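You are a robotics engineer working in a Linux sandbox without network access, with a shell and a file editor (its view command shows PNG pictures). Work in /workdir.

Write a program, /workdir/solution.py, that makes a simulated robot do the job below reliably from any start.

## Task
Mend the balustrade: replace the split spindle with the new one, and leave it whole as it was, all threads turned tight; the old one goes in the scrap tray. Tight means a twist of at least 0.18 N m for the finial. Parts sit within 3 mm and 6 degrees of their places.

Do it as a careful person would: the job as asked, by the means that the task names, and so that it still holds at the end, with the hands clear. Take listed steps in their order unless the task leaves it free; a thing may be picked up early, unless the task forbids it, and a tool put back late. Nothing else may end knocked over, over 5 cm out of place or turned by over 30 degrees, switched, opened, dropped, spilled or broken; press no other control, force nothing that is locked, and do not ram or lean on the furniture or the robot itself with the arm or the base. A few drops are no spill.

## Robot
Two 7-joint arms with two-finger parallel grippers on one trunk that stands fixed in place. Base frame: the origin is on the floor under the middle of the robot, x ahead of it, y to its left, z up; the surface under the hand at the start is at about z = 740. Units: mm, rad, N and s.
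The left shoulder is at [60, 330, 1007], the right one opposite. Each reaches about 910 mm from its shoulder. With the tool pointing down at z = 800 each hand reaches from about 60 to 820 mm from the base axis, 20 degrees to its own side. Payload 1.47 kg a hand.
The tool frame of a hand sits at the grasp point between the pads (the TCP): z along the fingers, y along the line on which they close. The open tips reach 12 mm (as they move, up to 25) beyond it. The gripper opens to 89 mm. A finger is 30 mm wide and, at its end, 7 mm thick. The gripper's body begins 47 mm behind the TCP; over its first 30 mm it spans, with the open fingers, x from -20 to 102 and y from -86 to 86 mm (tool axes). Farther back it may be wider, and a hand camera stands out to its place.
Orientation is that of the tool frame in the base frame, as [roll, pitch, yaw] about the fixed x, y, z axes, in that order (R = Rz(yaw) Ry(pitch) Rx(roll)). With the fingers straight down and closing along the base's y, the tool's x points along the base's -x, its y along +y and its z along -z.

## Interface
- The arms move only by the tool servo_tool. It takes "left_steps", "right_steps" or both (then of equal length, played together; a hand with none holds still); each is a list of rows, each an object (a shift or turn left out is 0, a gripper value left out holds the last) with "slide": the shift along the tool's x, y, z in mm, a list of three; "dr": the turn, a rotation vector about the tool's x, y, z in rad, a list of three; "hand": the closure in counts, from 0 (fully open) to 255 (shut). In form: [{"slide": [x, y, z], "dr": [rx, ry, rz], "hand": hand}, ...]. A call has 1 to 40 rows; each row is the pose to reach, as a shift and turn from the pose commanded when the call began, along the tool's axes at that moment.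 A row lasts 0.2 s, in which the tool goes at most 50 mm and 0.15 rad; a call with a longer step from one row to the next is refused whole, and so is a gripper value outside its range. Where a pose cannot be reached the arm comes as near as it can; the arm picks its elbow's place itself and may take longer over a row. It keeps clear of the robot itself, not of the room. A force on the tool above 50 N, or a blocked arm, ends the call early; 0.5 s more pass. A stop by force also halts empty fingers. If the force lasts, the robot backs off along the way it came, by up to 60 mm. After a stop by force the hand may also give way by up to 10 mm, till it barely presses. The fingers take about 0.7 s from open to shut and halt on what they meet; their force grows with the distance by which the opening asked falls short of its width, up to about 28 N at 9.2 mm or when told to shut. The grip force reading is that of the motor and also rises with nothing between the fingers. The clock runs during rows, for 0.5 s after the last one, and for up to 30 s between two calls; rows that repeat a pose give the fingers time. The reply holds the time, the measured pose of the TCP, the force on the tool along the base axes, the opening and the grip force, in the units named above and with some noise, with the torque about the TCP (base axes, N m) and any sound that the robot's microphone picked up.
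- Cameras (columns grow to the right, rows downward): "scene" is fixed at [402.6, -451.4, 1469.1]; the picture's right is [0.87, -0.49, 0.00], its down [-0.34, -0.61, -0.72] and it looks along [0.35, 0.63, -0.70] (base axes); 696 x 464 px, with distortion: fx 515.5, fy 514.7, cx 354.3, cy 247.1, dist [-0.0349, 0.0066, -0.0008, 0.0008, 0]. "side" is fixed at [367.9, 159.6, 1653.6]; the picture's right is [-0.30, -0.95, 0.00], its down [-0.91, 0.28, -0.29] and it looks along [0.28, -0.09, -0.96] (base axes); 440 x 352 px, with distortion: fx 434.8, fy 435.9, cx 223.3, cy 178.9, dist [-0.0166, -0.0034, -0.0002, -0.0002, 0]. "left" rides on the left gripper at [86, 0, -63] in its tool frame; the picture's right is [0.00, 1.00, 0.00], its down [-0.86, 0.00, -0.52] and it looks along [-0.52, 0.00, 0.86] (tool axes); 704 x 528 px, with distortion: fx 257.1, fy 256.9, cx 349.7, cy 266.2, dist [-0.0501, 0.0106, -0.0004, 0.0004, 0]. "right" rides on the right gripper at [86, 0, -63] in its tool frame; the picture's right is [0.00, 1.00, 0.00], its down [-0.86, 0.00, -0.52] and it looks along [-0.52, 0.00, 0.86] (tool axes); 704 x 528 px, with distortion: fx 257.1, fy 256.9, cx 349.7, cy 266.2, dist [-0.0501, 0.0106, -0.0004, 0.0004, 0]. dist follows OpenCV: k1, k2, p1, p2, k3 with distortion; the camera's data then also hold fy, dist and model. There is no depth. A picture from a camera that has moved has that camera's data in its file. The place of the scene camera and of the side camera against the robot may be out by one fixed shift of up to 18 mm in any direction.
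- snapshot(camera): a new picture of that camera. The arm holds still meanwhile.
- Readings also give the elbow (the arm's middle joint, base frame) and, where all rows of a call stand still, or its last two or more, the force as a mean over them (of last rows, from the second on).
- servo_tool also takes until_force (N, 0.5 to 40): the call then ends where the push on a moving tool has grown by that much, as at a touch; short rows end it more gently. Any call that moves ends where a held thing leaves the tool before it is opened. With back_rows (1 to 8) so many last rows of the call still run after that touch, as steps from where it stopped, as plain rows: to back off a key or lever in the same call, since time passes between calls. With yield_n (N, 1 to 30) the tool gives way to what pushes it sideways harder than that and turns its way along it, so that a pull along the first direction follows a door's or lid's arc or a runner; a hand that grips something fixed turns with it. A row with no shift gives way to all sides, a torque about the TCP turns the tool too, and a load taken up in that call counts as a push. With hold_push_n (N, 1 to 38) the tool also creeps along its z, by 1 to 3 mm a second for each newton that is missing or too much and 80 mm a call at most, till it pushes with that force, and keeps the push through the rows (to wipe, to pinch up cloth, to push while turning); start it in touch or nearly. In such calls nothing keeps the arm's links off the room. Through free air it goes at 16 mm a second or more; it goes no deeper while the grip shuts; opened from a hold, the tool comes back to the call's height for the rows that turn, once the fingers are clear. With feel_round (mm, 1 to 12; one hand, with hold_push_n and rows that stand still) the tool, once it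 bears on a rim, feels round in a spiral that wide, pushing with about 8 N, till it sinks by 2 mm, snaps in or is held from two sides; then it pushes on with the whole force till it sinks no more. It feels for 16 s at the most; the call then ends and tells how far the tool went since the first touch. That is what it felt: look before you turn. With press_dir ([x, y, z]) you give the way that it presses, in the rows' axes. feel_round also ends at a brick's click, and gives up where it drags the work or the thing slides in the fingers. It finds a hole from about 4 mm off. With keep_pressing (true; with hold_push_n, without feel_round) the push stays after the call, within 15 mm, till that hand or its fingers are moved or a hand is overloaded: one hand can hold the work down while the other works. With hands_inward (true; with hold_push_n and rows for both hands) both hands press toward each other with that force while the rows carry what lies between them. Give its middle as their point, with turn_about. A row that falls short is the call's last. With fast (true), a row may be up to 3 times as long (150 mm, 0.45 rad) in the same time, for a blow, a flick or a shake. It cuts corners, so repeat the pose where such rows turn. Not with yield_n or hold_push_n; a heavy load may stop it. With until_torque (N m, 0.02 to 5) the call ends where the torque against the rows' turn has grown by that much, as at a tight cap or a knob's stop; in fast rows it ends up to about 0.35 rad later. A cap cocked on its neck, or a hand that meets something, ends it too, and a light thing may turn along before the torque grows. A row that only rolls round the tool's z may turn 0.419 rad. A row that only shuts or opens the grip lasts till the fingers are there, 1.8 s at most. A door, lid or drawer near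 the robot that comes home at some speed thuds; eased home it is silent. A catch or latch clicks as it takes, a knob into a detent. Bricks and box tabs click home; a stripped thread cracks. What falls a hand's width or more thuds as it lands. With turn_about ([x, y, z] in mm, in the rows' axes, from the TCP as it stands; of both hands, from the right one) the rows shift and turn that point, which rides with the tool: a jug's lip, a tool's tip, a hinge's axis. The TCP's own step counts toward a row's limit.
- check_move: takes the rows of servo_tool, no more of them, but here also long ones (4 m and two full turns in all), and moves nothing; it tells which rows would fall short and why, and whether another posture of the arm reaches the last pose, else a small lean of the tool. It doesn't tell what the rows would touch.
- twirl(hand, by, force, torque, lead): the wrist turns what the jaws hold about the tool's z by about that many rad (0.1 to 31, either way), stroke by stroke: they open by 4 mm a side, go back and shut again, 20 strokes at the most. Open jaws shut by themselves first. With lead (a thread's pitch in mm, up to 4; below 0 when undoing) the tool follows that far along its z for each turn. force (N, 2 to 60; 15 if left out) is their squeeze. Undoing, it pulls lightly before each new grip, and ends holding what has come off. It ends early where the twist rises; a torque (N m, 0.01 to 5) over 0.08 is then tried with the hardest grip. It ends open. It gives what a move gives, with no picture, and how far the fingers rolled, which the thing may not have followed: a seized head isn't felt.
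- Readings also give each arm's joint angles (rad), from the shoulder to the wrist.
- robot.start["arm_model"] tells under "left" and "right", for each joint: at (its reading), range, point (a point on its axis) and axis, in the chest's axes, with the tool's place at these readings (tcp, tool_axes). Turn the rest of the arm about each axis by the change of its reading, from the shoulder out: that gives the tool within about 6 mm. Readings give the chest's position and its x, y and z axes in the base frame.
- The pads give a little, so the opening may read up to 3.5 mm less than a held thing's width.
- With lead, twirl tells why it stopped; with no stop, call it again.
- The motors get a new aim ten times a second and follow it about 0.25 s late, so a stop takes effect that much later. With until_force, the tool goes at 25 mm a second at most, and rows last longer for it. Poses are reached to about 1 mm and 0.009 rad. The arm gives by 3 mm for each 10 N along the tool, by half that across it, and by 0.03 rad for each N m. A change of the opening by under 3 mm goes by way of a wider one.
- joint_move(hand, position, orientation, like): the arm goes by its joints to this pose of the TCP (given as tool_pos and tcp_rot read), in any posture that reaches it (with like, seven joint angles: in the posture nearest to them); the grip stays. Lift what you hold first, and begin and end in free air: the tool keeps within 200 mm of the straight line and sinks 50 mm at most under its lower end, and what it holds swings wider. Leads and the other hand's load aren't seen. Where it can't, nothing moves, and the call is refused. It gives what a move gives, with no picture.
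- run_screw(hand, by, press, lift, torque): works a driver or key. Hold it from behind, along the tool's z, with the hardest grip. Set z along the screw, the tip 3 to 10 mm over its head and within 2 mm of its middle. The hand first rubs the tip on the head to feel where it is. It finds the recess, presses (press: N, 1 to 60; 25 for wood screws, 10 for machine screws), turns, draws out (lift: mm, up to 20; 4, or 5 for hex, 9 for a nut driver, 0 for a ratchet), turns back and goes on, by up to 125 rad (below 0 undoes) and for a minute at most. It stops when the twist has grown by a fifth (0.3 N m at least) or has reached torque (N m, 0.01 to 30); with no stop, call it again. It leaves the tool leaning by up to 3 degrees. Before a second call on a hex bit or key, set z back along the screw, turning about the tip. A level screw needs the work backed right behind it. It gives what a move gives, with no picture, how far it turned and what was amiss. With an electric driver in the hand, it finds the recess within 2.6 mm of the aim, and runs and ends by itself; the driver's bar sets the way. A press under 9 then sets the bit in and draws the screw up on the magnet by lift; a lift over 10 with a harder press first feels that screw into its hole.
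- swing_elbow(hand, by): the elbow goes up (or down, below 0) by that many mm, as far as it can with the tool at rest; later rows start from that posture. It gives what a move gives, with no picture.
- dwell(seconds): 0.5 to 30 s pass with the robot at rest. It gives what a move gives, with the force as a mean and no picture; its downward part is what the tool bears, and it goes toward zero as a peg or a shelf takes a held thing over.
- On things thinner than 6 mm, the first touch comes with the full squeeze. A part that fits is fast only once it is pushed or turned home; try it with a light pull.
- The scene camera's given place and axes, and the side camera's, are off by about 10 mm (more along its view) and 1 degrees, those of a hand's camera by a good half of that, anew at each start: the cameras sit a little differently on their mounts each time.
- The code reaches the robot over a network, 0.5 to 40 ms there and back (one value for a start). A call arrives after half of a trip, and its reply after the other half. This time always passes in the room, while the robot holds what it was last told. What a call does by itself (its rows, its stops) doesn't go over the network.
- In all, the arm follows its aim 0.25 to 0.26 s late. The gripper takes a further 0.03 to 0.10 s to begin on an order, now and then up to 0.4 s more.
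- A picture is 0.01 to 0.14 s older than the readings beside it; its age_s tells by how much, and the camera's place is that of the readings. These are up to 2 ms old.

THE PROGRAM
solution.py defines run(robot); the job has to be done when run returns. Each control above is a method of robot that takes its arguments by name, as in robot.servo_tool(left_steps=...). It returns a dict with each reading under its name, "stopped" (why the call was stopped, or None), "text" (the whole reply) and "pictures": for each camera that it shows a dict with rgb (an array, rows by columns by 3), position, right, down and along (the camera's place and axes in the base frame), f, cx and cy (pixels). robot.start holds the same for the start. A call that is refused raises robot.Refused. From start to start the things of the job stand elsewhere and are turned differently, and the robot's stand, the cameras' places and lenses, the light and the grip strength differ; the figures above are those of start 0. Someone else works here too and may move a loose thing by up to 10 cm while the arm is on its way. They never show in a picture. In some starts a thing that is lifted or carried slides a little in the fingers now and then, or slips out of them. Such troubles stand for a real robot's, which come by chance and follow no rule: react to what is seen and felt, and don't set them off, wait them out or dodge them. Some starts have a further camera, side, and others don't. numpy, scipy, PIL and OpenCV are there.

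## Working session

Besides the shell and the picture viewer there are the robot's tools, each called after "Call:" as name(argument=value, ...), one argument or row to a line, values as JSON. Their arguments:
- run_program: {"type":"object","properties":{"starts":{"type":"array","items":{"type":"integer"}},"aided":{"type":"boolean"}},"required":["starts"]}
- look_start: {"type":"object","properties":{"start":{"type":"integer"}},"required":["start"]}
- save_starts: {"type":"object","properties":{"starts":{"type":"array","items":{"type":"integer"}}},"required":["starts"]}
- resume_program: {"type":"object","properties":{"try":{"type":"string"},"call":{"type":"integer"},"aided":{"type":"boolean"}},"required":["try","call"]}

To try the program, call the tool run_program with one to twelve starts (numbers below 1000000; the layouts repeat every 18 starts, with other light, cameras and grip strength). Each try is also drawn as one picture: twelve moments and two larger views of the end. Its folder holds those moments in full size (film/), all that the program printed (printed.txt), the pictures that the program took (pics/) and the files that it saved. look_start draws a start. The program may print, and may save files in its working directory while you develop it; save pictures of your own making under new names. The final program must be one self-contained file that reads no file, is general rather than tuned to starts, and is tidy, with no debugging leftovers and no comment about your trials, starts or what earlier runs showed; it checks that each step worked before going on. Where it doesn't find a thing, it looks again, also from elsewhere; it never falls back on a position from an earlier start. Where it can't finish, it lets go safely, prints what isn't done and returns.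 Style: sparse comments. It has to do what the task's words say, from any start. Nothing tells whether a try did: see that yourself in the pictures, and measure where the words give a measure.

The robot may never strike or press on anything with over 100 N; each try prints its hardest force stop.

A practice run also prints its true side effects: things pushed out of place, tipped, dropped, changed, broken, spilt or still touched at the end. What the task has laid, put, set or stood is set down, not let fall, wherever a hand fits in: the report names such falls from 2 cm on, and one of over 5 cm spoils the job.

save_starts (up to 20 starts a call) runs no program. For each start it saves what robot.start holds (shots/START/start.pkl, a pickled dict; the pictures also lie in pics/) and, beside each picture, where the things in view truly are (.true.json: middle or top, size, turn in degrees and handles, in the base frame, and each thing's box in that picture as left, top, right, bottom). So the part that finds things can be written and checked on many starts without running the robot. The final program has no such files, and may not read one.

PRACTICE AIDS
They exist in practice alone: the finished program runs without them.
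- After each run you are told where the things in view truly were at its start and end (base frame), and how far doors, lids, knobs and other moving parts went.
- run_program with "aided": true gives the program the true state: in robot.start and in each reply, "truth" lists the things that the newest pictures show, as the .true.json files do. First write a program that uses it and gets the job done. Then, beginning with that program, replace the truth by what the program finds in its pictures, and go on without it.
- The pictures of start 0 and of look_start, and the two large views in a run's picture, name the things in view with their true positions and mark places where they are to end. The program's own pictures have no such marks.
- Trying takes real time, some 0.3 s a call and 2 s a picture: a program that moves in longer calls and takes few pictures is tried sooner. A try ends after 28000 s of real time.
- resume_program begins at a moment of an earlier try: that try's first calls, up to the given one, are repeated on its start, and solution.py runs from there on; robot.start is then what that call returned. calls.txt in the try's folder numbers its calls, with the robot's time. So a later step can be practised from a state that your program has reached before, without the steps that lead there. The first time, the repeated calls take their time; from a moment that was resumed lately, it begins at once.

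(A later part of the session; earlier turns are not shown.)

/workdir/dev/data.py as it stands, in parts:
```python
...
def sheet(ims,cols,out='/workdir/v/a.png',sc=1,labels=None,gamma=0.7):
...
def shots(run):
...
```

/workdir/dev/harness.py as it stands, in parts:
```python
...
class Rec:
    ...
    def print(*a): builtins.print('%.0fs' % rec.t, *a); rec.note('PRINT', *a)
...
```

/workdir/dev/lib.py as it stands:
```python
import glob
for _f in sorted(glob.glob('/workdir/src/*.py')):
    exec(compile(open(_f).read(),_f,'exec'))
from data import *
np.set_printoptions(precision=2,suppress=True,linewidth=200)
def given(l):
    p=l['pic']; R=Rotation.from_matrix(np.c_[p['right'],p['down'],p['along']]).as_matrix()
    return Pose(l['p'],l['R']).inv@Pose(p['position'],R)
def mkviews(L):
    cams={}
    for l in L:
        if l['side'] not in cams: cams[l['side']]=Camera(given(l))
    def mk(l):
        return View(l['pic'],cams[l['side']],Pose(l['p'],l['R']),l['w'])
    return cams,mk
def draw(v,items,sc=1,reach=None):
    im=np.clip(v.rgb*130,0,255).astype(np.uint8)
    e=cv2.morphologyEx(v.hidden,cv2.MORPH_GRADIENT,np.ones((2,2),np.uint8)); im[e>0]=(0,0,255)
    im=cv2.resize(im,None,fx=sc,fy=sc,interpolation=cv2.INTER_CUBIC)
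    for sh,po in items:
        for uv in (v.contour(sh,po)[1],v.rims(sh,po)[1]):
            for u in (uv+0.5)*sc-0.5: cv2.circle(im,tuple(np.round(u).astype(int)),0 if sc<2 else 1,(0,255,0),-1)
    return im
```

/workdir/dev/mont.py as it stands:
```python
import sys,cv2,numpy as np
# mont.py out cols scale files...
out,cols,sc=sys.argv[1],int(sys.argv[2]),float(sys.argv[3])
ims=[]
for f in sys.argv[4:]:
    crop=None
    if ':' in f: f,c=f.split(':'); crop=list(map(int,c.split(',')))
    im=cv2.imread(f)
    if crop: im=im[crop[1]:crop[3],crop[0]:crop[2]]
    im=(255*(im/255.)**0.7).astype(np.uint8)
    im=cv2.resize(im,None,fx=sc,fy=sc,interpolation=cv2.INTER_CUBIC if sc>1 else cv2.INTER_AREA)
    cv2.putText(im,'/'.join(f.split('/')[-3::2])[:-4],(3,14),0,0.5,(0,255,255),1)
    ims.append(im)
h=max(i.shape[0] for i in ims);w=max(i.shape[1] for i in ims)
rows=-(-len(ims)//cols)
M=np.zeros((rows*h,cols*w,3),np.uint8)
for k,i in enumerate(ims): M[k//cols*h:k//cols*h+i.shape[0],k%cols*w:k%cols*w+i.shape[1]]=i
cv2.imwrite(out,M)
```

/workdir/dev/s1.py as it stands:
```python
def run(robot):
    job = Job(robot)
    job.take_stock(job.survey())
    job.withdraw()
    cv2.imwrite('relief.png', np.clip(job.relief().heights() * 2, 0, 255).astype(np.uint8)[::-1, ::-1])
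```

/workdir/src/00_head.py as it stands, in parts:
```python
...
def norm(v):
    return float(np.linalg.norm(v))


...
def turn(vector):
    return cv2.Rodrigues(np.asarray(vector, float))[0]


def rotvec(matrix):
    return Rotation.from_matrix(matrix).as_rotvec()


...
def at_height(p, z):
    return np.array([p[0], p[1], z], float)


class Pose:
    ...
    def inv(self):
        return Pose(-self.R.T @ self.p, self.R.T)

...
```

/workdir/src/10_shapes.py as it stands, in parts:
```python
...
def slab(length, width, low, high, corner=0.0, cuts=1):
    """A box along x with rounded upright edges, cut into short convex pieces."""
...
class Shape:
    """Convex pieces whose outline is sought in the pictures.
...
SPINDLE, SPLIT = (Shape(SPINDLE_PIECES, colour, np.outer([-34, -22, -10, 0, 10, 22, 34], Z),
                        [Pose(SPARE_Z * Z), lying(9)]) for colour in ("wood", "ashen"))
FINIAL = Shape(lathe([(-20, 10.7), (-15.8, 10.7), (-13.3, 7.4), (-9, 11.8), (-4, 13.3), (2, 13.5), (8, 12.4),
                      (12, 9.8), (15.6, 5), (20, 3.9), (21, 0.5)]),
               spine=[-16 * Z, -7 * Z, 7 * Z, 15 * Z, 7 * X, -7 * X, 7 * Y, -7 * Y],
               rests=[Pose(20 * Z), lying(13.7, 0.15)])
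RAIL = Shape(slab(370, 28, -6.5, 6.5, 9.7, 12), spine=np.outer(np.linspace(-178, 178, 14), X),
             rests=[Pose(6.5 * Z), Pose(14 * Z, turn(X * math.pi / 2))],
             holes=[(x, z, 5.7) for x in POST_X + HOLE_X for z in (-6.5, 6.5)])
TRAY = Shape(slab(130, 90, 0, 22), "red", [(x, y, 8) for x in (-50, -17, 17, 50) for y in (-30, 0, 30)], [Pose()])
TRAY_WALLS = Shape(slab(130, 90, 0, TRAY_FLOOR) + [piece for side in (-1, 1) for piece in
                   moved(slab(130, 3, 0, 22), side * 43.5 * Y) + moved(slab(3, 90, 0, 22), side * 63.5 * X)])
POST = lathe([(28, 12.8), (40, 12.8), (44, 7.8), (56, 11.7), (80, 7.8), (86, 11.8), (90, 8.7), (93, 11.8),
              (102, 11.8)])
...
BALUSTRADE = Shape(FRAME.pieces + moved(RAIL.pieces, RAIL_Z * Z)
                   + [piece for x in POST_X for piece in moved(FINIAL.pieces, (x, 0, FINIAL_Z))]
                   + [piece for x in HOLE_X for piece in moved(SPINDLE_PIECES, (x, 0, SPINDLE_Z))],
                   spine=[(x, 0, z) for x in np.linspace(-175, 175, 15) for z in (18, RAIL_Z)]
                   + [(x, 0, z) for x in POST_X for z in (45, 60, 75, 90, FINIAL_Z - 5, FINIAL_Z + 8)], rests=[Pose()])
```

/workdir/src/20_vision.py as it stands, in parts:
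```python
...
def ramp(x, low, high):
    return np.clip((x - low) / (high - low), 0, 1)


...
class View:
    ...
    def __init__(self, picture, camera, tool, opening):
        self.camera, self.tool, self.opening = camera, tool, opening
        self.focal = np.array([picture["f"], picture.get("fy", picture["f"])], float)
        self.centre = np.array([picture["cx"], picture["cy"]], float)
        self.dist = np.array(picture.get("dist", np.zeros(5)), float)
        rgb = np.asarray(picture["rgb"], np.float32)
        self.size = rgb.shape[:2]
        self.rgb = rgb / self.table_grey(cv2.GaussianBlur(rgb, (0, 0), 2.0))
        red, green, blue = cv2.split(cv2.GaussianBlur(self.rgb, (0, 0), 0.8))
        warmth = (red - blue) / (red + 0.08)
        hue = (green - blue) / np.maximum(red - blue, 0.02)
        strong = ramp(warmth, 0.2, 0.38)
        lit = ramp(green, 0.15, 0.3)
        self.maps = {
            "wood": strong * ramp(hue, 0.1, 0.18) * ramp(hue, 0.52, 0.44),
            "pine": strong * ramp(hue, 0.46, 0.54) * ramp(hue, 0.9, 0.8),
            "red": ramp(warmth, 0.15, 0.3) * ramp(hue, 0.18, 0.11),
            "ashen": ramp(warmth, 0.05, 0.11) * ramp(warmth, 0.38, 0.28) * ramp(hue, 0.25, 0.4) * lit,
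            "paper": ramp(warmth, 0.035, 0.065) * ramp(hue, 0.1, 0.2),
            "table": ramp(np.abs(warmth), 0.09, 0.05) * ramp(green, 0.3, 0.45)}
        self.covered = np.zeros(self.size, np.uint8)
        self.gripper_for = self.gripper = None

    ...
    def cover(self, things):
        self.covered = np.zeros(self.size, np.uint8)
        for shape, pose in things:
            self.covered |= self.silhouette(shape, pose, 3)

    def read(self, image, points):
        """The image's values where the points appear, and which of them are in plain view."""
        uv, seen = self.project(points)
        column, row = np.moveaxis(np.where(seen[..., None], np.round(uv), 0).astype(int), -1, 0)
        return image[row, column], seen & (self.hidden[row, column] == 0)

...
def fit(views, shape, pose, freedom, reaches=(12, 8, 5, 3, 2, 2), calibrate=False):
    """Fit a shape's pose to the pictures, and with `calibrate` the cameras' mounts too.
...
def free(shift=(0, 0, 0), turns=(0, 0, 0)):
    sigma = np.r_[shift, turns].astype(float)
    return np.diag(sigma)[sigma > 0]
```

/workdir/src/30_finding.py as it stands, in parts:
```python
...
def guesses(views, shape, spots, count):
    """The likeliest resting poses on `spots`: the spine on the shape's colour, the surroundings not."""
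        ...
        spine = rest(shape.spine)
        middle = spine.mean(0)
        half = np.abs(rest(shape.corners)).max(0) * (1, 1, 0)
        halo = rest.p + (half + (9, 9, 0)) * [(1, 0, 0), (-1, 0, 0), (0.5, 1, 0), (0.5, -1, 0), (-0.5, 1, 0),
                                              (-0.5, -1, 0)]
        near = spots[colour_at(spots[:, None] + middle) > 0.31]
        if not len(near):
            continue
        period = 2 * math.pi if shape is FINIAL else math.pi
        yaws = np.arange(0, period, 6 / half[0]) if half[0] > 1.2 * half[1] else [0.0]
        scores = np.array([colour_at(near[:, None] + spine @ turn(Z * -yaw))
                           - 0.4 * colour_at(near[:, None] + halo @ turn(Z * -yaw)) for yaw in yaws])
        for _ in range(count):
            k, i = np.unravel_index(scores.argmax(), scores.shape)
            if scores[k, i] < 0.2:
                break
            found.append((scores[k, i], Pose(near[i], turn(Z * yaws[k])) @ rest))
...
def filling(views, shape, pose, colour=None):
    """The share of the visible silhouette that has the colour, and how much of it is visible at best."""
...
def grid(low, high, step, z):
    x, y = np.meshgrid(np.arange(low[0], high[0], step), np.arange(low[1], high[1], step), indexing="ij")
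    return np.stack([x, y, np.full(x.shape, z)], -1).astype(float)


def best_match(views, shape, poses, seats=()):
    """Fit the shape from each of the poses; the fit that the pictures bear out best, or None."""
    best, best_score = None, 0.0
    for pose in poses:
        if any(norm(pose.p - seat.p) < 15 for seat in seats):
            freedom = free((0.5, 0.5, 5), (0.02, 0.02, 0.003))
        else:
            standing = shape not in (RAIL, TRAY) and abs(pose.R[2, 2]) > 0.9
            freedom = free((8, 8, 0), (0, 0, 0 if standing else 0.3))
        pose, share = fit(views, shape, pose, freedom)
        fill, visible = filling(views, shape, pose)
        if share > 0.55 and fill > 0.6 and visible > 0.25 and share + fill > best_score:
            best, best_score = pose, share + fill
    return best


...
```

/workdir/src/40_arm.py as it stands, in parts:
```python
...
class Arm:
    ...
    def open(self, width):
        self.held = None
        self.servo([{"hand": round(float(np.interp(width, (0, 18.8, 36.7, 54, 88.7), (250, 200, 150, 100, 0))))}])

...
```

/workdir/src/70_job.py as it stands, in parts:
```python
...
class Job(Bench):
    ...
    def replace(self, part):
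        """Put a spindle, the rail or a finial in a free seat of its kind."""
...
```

Call:
run_program(
  starts=[0,1,3,6,9,11],
  aided=true,
)

```text
start 0: the program ran to its end; ended at 78 s after 35 calls; force stops 0; side effects: none; picture: runs/013_start0/film.png
truly, at the start (base frame, mm): spindle middle [610.0, 200.0, 805.0], turned -90.0 degrees; spindle middle [610.0, 145.0, 805.0], turned -90.0 degrees; spindle middle [610.0, 90.0, 805.0], turned -90.0 degrees; spindle middle [570.0, -172.0, 793.0], turned -90.0 degrees; spindle middle [610.0, -20.0, 805.0], turned -90.0 degrees; top rail middle [610.0, 90.0, 848.0], turned -90.0 degrees; finial middle [610.0, 255.0, 875.0], turned -90.0 degrees; finial middle [610.0, -75.0, 875.0], turned -90.0 degrees; split spindle middle [610.0, 35.0, 805.0], turned -90.0 degrees; scrap tray top [698.0, 80.0, 744.0], turned 4.0 degrees
truly, at the end (base frame, mm): spindle middle [610.0, 200.0, 805.0], turned -90.0 degrees; spindle middle [610.0, 145.0, 805.0], turned -90.0 degrees; spindle middle [610.0, 90.0, 805.0], turned -90.0 degrees; spindle middle [570.0, -172.0, 793.0], turned -90.0 degrees; spindle middle [610.0, -20.0, 805.0], turned -90.0 degrees; top rail middle [610.0, 90.0, 848.0], turned -90.0 degrees; finial middle [610.0, 255.0, 875.0], turned -90.0 degrees; finial middle [610.0, -75.0, 875.0], turned -90.0 degrees; split spindle middle [610.0, 35.0, 805.0], turned -90.0 degrees; scrap tray top [698.0, 80.0, 744.0], turned 4.0 degrees; copper cup pull middle [630.0, -290.0, 752.0], turned 0.0 degrees; copper cup pull middle [630.0, -365.0, 752.0], turned 0.0 degrees

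start 1: the program ran to its end; ended at 80 s after 35 calls; force stops 0; side effects: none; picture: runs/013_start1/film.png
truly, at the start (base frame, mm): spindle middle [660.0, 200.0, 805.0], turned -90.0 degrees; spindle middle [660.0, 145.0, 805.0], turned -90.0 degrees; spindle middle [660.0, 90.0, 805.0], turned -90.0 degrees; spindle middle [620.0, -172.0, 793.0], turned -90.0 degrees; spindle middle [660.0, -20.0, 805.0], turned -90.0 degrees; top rail middle [660.0, 90.0, 848.0], turned -90.0 degrees; finial middle [660.0, 255.0, 875.0], turned -90.0 degrees; finial middle [660.0, -75.0, 875.0], turned -90.0 degrees; split spindle middle [660.0, 35.0, 805.0], turned -90.0 degrees; scrap tray top [828.0, -165.0, 744.0], turned -153.0 degrees
truly, at the end (base frame, mm): spindle middle [660.0, 200.0, 805.0], turned -90.0 degrees; spindle middle [660.0, 145.0, 805.0], turned -90.0 degrees; spindle middle [660.0, 90.0, 805.0], turned -90.0 degrees; spindle middle [620.0, -172.0, 793.0], turned -90.0 degrees; spindle middle [660.0, -20.0, 805.0], turned -90.0 degrees; top rail middle [660.0, 90.0, 848.0], turned -90.0 degrees; finial middle [660.0, 255.0, 875.0], turned -90.0 degrees; finial middle [660.0, -75.0, 875.0], turned -90.0 degrees; split spindle middle [660.0, 35.0, 805.0], turned -90.0 degrees; scrap tray top [828.0, -165.0, 744.0], turned -153.0 degrees; copper cup pull middle [680.0, -290.0, 752.0], turned 0.0 degrees; copper cup pull middle [680.0, -365.0, 752.0], turned 0.0 degrees

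start 3: the program ran to its end; ended at 79 s after 33 calls; force stops 0; side effects: none; picture: runs/013_start3/film.png
truly, at the start (base frame, mm): spindle middle [660.0, 300.0, 805.0], turned -90.0 degrees; spindle middle [660.0, 245.0, 805.0], turned -90.0 degrees; spindle middle [660.0, 190.0, 805.0], turned -90.0 degrees; spindle middle [620.0, -72.0, 793.0], turned -90.0 degrees; spindle middle [660.0, 80.0, 805.0], turned -90.0 degrees; top rail middle [660.0, 190.0, 848.0], turned -90.0 degrees; finial middle [660.0, 355.0, 875.0], turned -90.0 degrees; finial middle [660.0, 25.0, 875.0], turned -90.0 degrees; split spindle middle [660.0, 135.0, 805.0], turned -90.0 degrees; scrap tray top [790.0, -69.0, 744.0], turned -30.0 degrees
truly, at the end (base frame, mm): spindle middle [660.0, 300.0, 805.0], turned -90.0 degrees; spindle middle [660.0, 245.0, 805.0], turned -90.0 degrees; spindle middle [660.0, 190.0, 805.0], turned -90.0 degrees; spindle middle [620.0, -72.0, 793.0], turned -90.0 degrees; spindle middle [660.0, 80.0, 805.0], turned -90.0 degrees; top rail middle [660.0, 190.0, 848.0], turned -90.0 degrees; finial middle [660.0, 355.0, 875.0], turned -90.0 degrees; finial middle [660.0, 25.0, 875.0], turned -90.0 degrees; split spindle middle [660.0, 135.0, 805.0], turned -90.0 degrees; scrap tray top [790.0, -69.0, 744.0], turned -30.0 degrees; copper cup pull middle [680.0, -265.0, 752.0], turned 0.0 degrees; copper cup pull middle [680.0, -190.0, 752.0], turned 0.0 degrees

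start 6: the program ran to its end; ended at 78 s after 35 calls; force stops 0; side effects: none; picture: runs/013_start6/film.png
truly, at the start (base frame, mm): spindle middle [610.0, 200.0, 805.0], turned -90.0 degrees; spindle middle [610.0, 145.0, 805.0], turned -90.0 degrees; spindle middle [610.0, 90.0, 805.0], turned -90.0 degrees; spindle middle [570.0, -172.0, 793.0], turned -90.0 degrees; spindle middle [610.0, -20.0, 805.0], turned -90.0 degrees; top rail middle [610.0, 90.0, 848.0], turned -90.0 degrees; finial middle [610.0, 255.0, 875.0], turned -90.0 degrees; finial middle [610.0, -75.0, 875.0], turned -90.0 degrees; split spindle middle [610.0, 35.0, 805.0], turned -90.0 degrees; scrap tray top [726.0, -173.0, 744.0], turned -74.0 degrees; copper cup pull middle [630.0, -290.0, 752.0], turned 0.0 degrees; copper cup pull middle [630.0, -365.0, 752.0], turned 0.0 degrees; leaflet middle [802.0, 212.0, 873.0], turned -84.0 degrees; scrap tray middle [726.0, -173.0, 751.0], turned -74.0 degrees
truly, at the end (base frame, mm): spindle middle [610.0, 200.0, 805.0], turned -90.0 degrees; spindle middle [610.0, 145.0, 805.0], turned -90.0 degrees; spindle middle [610.0, 90.0, 805.0], turned -90.0 degrees; spindle middle [570.0, -172.0, 793.0], turned -90.0 degrees; spindle middle [610.0, -20.0, 805.0], turned -90.0 degrees; top rail middle [610.0, 90.0, 848.0], turned -90.0 degrees; finial middle [610.0, 255.0, 875.0], turned -90.0 degrees; finial middle [610.0, -75.0, 875.0], turned -90.0 degrees; split spindle middle [610.0, 35.0, 805.0], turned -90.0 degrees; scrap tray top [726.0, -173.0, 744.0], turned -74.0 degrees; copper cup pull middle [630.0, -290.0, 752.0], turned 0.0 degrees; copper cup pull middle [630.0, -365.0, 752.0], turned 0.0 degrees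; scrap tray middle [726.0, -173.0, 751.0], turned -74.0 degrees

start 9: the program ran to its end; ended at 78 s after 35 calls; force stops 0; side effects: none; picture: runs/013_start9/film.png
truly, at the start (base frame, mm): spindle middle [610.0, 200.0, 805.0], turned -90.0 degrees; spindle middle [610.0, 145.0, 805.0], turned -90.0 degrees; spindle middle [610.0, 90.0, 805.0], turned -90.0 degrees; spindle middle [570.0, -172.0, 793.0], turned -90.0 degrees; spindle middle [610.0, -20.0, 805.0], turned -90.0 degrees; top rail middle [610.0, 90.0, 848.0], turned -90.0 degrees; finial middle [610.0, 255.0, 875.0], turned -90.0 degrees; finial middle [610.0, -75.0, 875.0], turned -90.0 degrees; split spindle middle [610.0, 35.0, 805.0], turned -90.0 degrees; scrap tray top [420.0, -14.0, 744.0], turned 29.0 degrees; scrap tray middle [420.0, -14.0, 751.0], turned 29.0 degrees
truly, at the end (base frame, mm): spindle middle [610.0, 200.0, 805.0], turned -90.0 degrees; spindle middle [610.0, 145.0, 805.0], turned -90.0 degrees; spindle middle [610.0, 90.0, 805.0], turned -90.0 degrees; spindle middle [570.0, -172.0, 793.0], turned -90.0 degrees; spindle middle [610.0, -20.0, 805.0], turned -90.0 degrees; top rail middle [610.0, 90.0, 848.0], turned -90.0 degrees; finial middle [610.0, 255.0, 875.0], turned -90.0 degrees; finial middle [610.0, -75.0, 875.0], turned -90.0 degrees; split spindle middle [610.0, 35.0, 805.0], turned -90.0 degrees; scrap tray top [420.0, -14.0, 744.0], turned 29.0 degrees; copper cup pull middle [630.0, -290.0, 752.0], turned 0.0 degrees; scrap tray middle [420.0, -14.0, 751.0], turned 29.0 degrees; copper cup pull middle [630.0, -365.0, 752.0], turned 0.0 degrees

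start 11: the program ran to its end; ended at 78 s after 35 calls; force stops 0; side effects: none; picture: runs/013_start11/film.png
truly, at the start (base frame, mm): spindle middle [610.0, 200.0, 805.0], turned -90.0 degrees; spindle middle [610.0, 145.0, 805.0], turned -90.0 degrees; spindle middle [610.0, 90.0, 805.0], turned -90.0 degrees; spindle middle [570.0, -172.0, 793.0], turned -90.0 degrees; spindle middle [610.0, -20.0, 805.0], turned -90.0 degrees; top rail middle [610.0, 90.0, 848.0], turned -90.0 degrees; finial middle [610.0, 255.0, 875.0], turned -90.0 degrees; finial middle [610.0, -75.0, 875.0], turned -90.0 degrees; split spindle middle [610.0, 35.0, 805.0], turned -90.0 degrees; scrap tray top [479.0, 50.0, 744.0], turned -135.0 degrees; scrap tray middle [479.0, 50.0, 751.0], turned -135.0 degrees
truly, at the end (base frame, mm): spindle middle [610.0, 200.0, 805.0], turned -90.0 degrees; spindle middle [610.0, 145.0, 805.0], turned -90.0 degrees; spindle middle [610.0, 90.0, 805.0], turned -90.0 degrees; spindle middle [570.0, -172.0, 793.0], turned -90.0 degrees; spindle middle [610.0, -20.0, 805.0], turned -90.0 degrees; top rail middle [610.0, 90.0, 848.0], turned -90.0 degrees; finial middle [610.0, 255.0, 875.0], turned -90.0 degrees; finial middle [610.0, -75.0, 875.0], turned -90.0 degrees; split spindle middle [610.0, 35.0, 805.0], turned -90.0 degrees; scrap tray top [479.0, 50.0, 744.0], turned -135.0 degrees; scrap tray middle [479.0, 50.0, 751.0], turned -135.0 degrees; copper cup pull middle [630.0, -290.0, 752.0], turned 0.0 degrees; copper cup pull middle [630.0, -365.0, 752.0], turned 0.0 degrees
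```

```bash
cd /workdir && grep -h "FRAME\|LOC\|PRINT\|Error" runs/013_*/log.txt | sed 's/ax\[[^]]*\]//; s/\[array.*//' | cut -c1-170; grep -ho " l .*ey [0-9]*" runs/013_*/log.txt | sed 's/.*ey//' | sort -n | tail -8 | tr '\n' ' '; python3 dev/mont.py v/a.png 3 0.7 runs/013_*/relief.png
```

```text
FRAME True [609.9  90.2 740.3]  yaw 90 [28, 34, 89, 84, 86, 83, 85, 86, 85, 83, 85, 85] 
LOC new spindle True [ 569.9 -171.5  793.3]  yaw 0 [95, 28, 23, 23, 24, 20, 21, 12, 13, 21] ERR [-0.1  0.5  0.3] true yaw -90.0 tilt 0 (1.9s)
LOC scrap tray True [695.9  81.2 740.3]  yaw 93 [62, 15, 14, 61, 62, 23, 17, 52, 62, 60] ERR [-2.1  1.2 -3.7] true yaw 4.0 tilt None (1.1s)
FRAME True [660.   90.  740.3]  yaw 90 [47, 36, 89, 89, 87, 84, 85, 85, 85, 84, 85, 85] 
LOC new spindle True [ 619.9 -171.8  793.3]  yaw 0 [98, 25, 27, 24, 19, 25, 16, 29, 24, 19] ERR [-0.1  0.2  0.3] true yaw -90.0 tilt 0 (1.8s)
LOC scrap tray True [ 828.3 -167.4  740.3]  yaw 117 [62, 19, 62, 15, 63, 63, 43, 62, 62, 62] ERR [ 0.3 -2.4 -3.7] true yaw -153.0 tilt None (0.9s)
FRAME True [609.9  90.3 740.3]  yaw 90 [27, 33, 83, 85, 86, 84, 86, 85, 83, 82, 85, 85] 
LOC new spindle True [ 570.1 -171.9  793.3]  yaw 0 [94, 26, 25, 24, 30, 20, 19, 22, 10, 21] ERR [0.1 0.1 0.3] true yaw -90.0 tilt 0 (1.7s)
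LOC scrap tray True [478.9  49.6 740.3]  yaw 135 [63, 63, 63, 10, 11, 63, 63, 9, 11, 63] ERR [-0.1 -0.4 -3.7] true yaw -135.0 tilt None (1.1s)
FRAME True [659.5 190.4 740.2]  yaw 90 [0, 45, 86, 86, 87, 87, 86, 86, 85, 83, 83, 83] 
LOC new spindle True [619.4 -68.9 793.2]  yaw 0 [89, 15, 18, 23, 16, 16, 19, 20, 16, 18] ERR [-0.6  3.1  0.2] true yaw -90.0 tilt 0 (1.5s)
LOC scrap tray True [788.6 -69.7 740.2]  yaw 60 [61, 62, 37, 61, 62, 15, 12, 61, 61, 13] ERR [-1.4 -0.7 -3.8] true yaw -30.0 tilt None (0.8s)
FRAME True [609.9  90.2 740.2]  yaw 90 [28, 35, 88, 89, 90, 87, 89, 89, 89, 87, 89, 89] 
LOC new spindle True [ 569.9 -171.8  793.2]  yaw 0 [95, 28, 26, 24, 22, 16, 21, 26, 23, 14] ERR [-0.1  0.2  0.2] true yaw -90.0 tilt 0 (1.7s)
LOC scrap tray True [ 726.8 -174.5  740.2]  yaw -164 [61, 61, 60, 61, 12, 12, 10, 61, 61, 40] ERR [ 0.8 -1.5 -3.8] true yaw -74.0 tilt None (1.0s)
FRAME True [609.9  90.3 740.3]  yaw 90 [27, 28, 87, 88, 88, 86, 88, 88, 87, 85, 88, 89] 
LOC new spindle True [ 570.2 -171.7  793.3]  yaw 0 [93, 25, 26, 25, 19, 30, 22, 24, 21, 18] ERR [0.2 0.3 0.3] true yaw -90.0 tilt 0 (1.7s)
LOC scrap tray True [419.  -15.2 740.3]  yaw 119 [64, 64, 63, 12, 11, 65, 64, 63, 64, 64] ERR [-1.  -1.2 -3.7] true yaw 29.0 tilt None (1.0s)
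 365  366  368  368  389  405  408  411 
```

View /workdir/v/a.png

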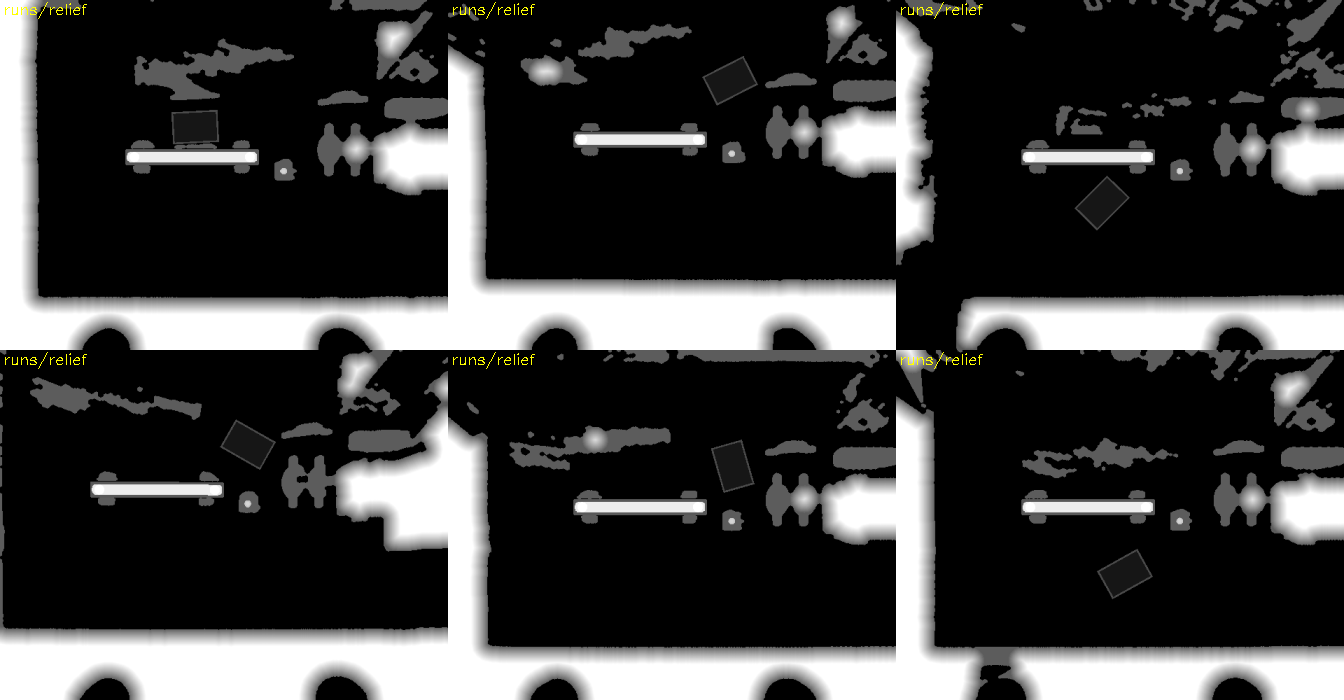

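```bash
cd /workdir && cat >> dev/lib.py <<'E'
CS={1:(660,90),3:(660,190),4:(610,140),17:(610,140),10:(660,140)}
def frame_of(run): return Pose((*CS.get(int(run.split('start')[1])%18,(610,90)),740),turn(Z*math.pi/2))
def surveyed(run,n=10):
    L=shots(run); cams,mk=mkviews(L); vs=[mk(l) for l in L[:n]]; F=frame_of(run)
    fit(vs,BALUSTRADE,F,free((.01,.01,.01)),(25,18,12,8,5,3,2),True)
    return L,mk,vs,F
E
cat > dev/t3.py <<'E'
from lib import *
ims=[]
for n in (0,3,9,11):
    L,mk,vs,F=surveyed(f'013_start{n}')
    cells=grid((500,-400),(1060,640),3,740.); W=S=E=0
    for v in vs:
        v.cover([(BALUSTRADE,F)])
        r,g,b=cv2.split(cv2.GaussianBlur(v.rgb,(0,0),1.0)); w=(r-b)/(r+.08)
        k=np.ones((5,5),np.uint8); e=1-cv2.erode(g,k)/np.maximum(cv2.dilate(g,k),.05)
        e=cv2.morphologyEx((e>0.2).astype(np.uint8),cv2.MORPH_CLOSE,np.ones((31,31),np.uint8))
        a,s=v.read(w,cells); W=W+a*s; S=S+s; E=E+v.read(e,cells)[0]*s
    ims+=[draw(vs[3],[])[100:,:][::2,::2],(0.5+2*W/(S+1e-6))[::-1,::-1],(E/(S+1e-6))[::-1,::-1]]
    t=[t for l in L for t in l['truth'] if t['name']=='scrap tray'][0]; T=Pose(at_height(t.get('top',t.get('centre')),740),turn(Z*math.radians(t['yaw']+90)))
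    o=[]
    for c,tp,h in ((0,0,22),(10,0,22),(10,4,22),(10,7,22),(14,4,22),(14,7,22),(7,5,22)):
        sh=Shape([np.vstack(slab(130,90,h-3,h,c)+slab(130-2*tp,90-2*tp,0,1,max(c-tp,0)))],'red')
        p,s=fit(vs,sh,T,free((8,8,0),(0,0,.3))); o.append((round(s,2),round(norm(p.p-T.p),1)))
    print(o)
sheet(ims,3)
E
cd dev; python3 t3.py
```

```text
[(0.62, 2.4), (0.76, 2.0), (0.86, 1.4), (0.77, 1.6), (0.87, 1.5), (0.82, 1.4), (0.76, 1.5)]
[(0.6, 0.4), (0.69, 0.2), (0.82, 2.9), (0.74, 2.6), (0.81, 3.0), (0.71, 2.7), (0.79, 3.0)]
[(0.61, 1.0), (0.71, 1.1), (0.92, 0.5), (0.69, 1.6), (0.9, 0.6), (0.69, 1.6), (0.76, 1.4)]
[(0.62, 0.3), (0.72, 0.3), (0.88, 0.4), (0.78, 0.4), (0.89, 0.3), (0.8, 0.4), (0.78, 0.4)]
```

View /workdir/v/a.png

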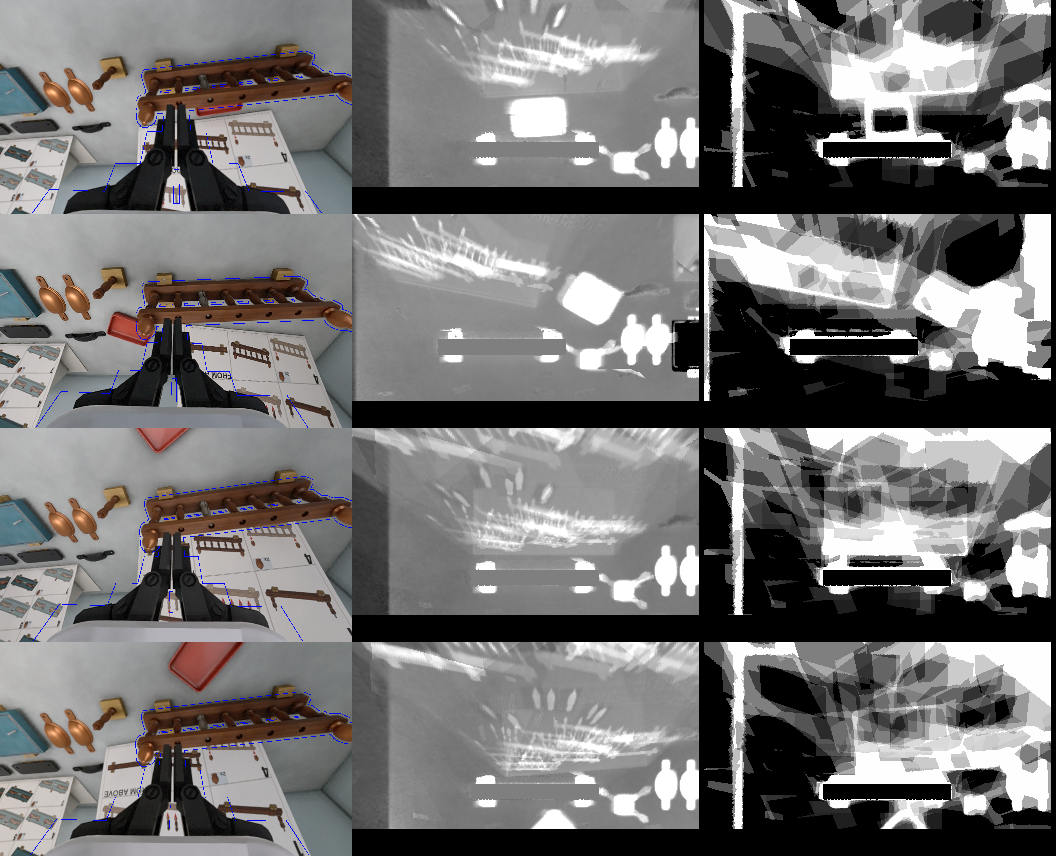

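```bash
cd /workdir && python3 - <<'E'
p='/workdir/src/10_shapes.py'
s=open(p).read()
a=s.index('TRAY = Shape'); b=s.index('TRAY_WALLS')
s=s[:a]+'''TRAY = Shape([np.vstack(slab(130, 90, 19, 22, 12) + slab(122, 82, 0, 1, 8))], "red",
             [(x, y, 8) for x in (-50, -17, 17, 50) for y in (-30, 0, 30)], [Pose()])
'''+s[b:]
s=s.replace('''POST = lathe''','''PROPPED = Pose((0, 0, 132), turn(X * 1.1))
LEAFLET = Shape([PROPPED(strip + y * Y) for y in np.arange(-135, 136, 27) for strip in slab(420, 27, -1, 0)], "paper",
                PROPPED([(x, y, 0) for x in np.linspace(-195, 195, 7) for y in (-135, -45, 45, 135)]), [Pose()])
POST = lathe''')
open(p,'w').write(s)
p='/workdir/src/20_vision.py'
s=open(p).read()
s=s.replace('''"paper": ramp(warmth, 0.035, 0.065) * ramp(hue, 0.1, 0.2),''','''"paper": ramp(cv2.medianBlur(warmth, 5), 0.012, 0.032),''')
open(p,'w').write(s)
p='/workdir/src/30_finding.py'
s=open(p).read()
s=s.replace("if shape is FINIAL else math.pi","if shape in (FINIAL, LEAFLET) else math.pi").replace("shape not in (RAIL, TRAY) and","shape in (FINIAL, SPINDLE, SPLIT) and")
open(p,'w').write(s)
E
cat > dev/t3.py <<'E'
from lib import *
import time
ims=[]
for n in (0,1,3,6,9,11):
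    L,mk,vs,F=surveyed(f'013_start{n}')
    t=[t for l in L for t in l['truth'] if t['name']=='leaflet'][0]; R=turn(Z*math.radians(t['yaw'])); T=Pose(at_height(t['centre'],740)-29*R[:,1],R)
    for v in vs: v.cover([(BALUSTRADE,F)])
    p,s=fit(vs,LEAFLET,T,free((8,8,0),(0,0,.3))); print(n,s,T.inv(p.p),filling(vs,LEAFLET,p))
    t0=time.time();G=guesses(vs,LEAFLET,grid((500,-300),(1000,500),20,740).reshape(-1,3),4)
    print('   ',[(T.inv(g.p)[:2].round(),round(math.degrees(rotvec(g.R@T.R.T)[2])),round(fit(vs,LEAFLET,g,free((15,15,0),(0,0,.3)),(25,16,10,5,3,2))[1],2)) for g in G],time.time()-t0)
    if n in(0,3,9,11): ims+=[draw(vs[3],[(LEAFLET,p)],2)[::4,::4],vs[3].maps['paper'][::2,::2]]
sheet(ims,4)
E
cd dev; python3 t3.py
```

```text
0 0.2100238663484487 [-0.43  0.95  0.  ] (np.float64(0.9609315866484824), np.float64(0.7422290116896918))
    [(array([181.,  28.]), -145, 0.01), (array([182.,  47.]), -116, 0.02), (array([141.,  30.]), -129, 0.01), (array([201.,  26.]), -145, 0.02)] 3.792064666748047
1 0.22120098039215685 [0.09 1.92 0.  ] (np.float64(0.9637375255943116), np.float64(0.5023330128923661))
    [(array([-150.,  -66.]), 111, 0.01), (array([167.,  36.]), -146, 0.01), (array([143.,  22.]), -152, 0.01), (array([66., 42.]), -118, 0.02)] 3.8960301876068115
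3 0.17231134878193702 [2.15 6.1  0.  ] (np.float64(0.9862655070665363), np.float64(0.6193164195769493))
    [(array([125.,   1.]), -123, 0.01), (array([140., -77.]), -105, 0.02), (array([ -1., -84.]), 117, 0.01), (array([ 58., -73.]), 116, 0.02)] 3.8062565326690674
6 0.5028427037271005 [-1.19  3.73  0.  ] (np.float64(0.9694593752988664), np.float64(0.6370046516467176))
    [(array([-56., -48.]), 174, 0.01), (array([10.,  6.]), 1, 0.5), (array([-94., -23.]), 167, 0.01), (array([-10.,   8.]), -83, 0.05)] 4.011427640914917
9 0.28134556574923547 [-0.5   2.82  0.  ] (np.float64(0.9407998518490747), np.float64(0.8011720590994157))
    [(array([ 24., -86.]), 141, 0.02), (array([64., 34.]), -92, 0.02), (array([84., 34.]), -92, 0.02), (array([  4., -46.]), -134, 0.02)] 4.177823543548584
11 0.3367588932806324 [ 0.49 -0.04  0.  ] (np.float64(0.7814974318309286), np.float64(0.7791187681545342))
    [(array([172.,  10.]), -154, 0.02), (array([191., -11.]), -150, 0.02), (array([272.,   3.]), -156, 0.02), (array([191., -11.]), -159, 0.02)] 4.256141185760498
```

View /workdir/v/a.png

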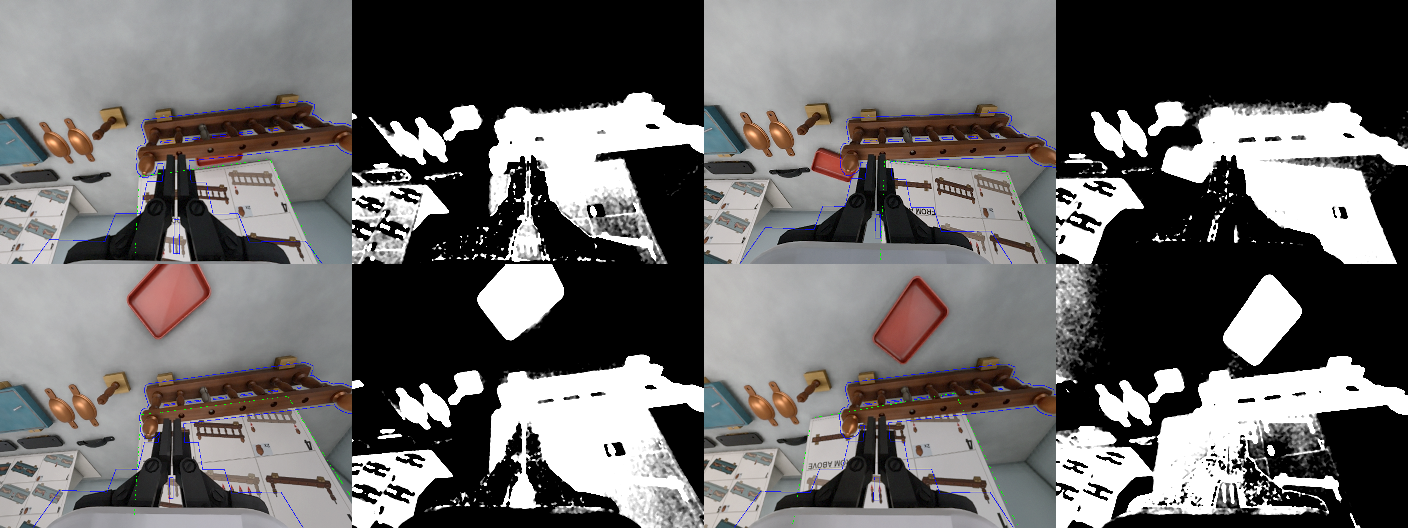

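```bash
cd /workdir && wc -l src/*.py dev/*.py && cat dev/mk.sh
```

```text
   92 src/00_head.py
   80 src/10_shapes.py
  251 src/20_vision.py
   84 src/30_finding.py
  138 src/40_arm.py
  135 src/50_planning.py
  183 src/60_bench.py
  311 src/70_job.py
   59 dev/base.py
   30 dev/data.py
   53 dev/dims.py
   17 dev/e1.py
   28 dev/e2.py
   11 dev/e3.py
   32 dev/e4.py
   28 dev/e5.py
  141 dev/e6.py
   16 dev/e7.py
   43 dev/harness.py
   32 dev/instr.py
   29 dev/lib.py
   18 dev/mont.py
    5 dev/s1.py
   17 dev/s2.py
    9 dev/t1.py
   16 dev/t2.py
   12 dev/t3.py
 1870 total
#!/bin/sh
# mk.sh [extra files]: practice build with logging
cd /workdir && cat src/*.py "$@" dev/instr.py dev/harness.py > solution.py && python3 -c "import solution" && wc -l src/*.py | tail -1
```

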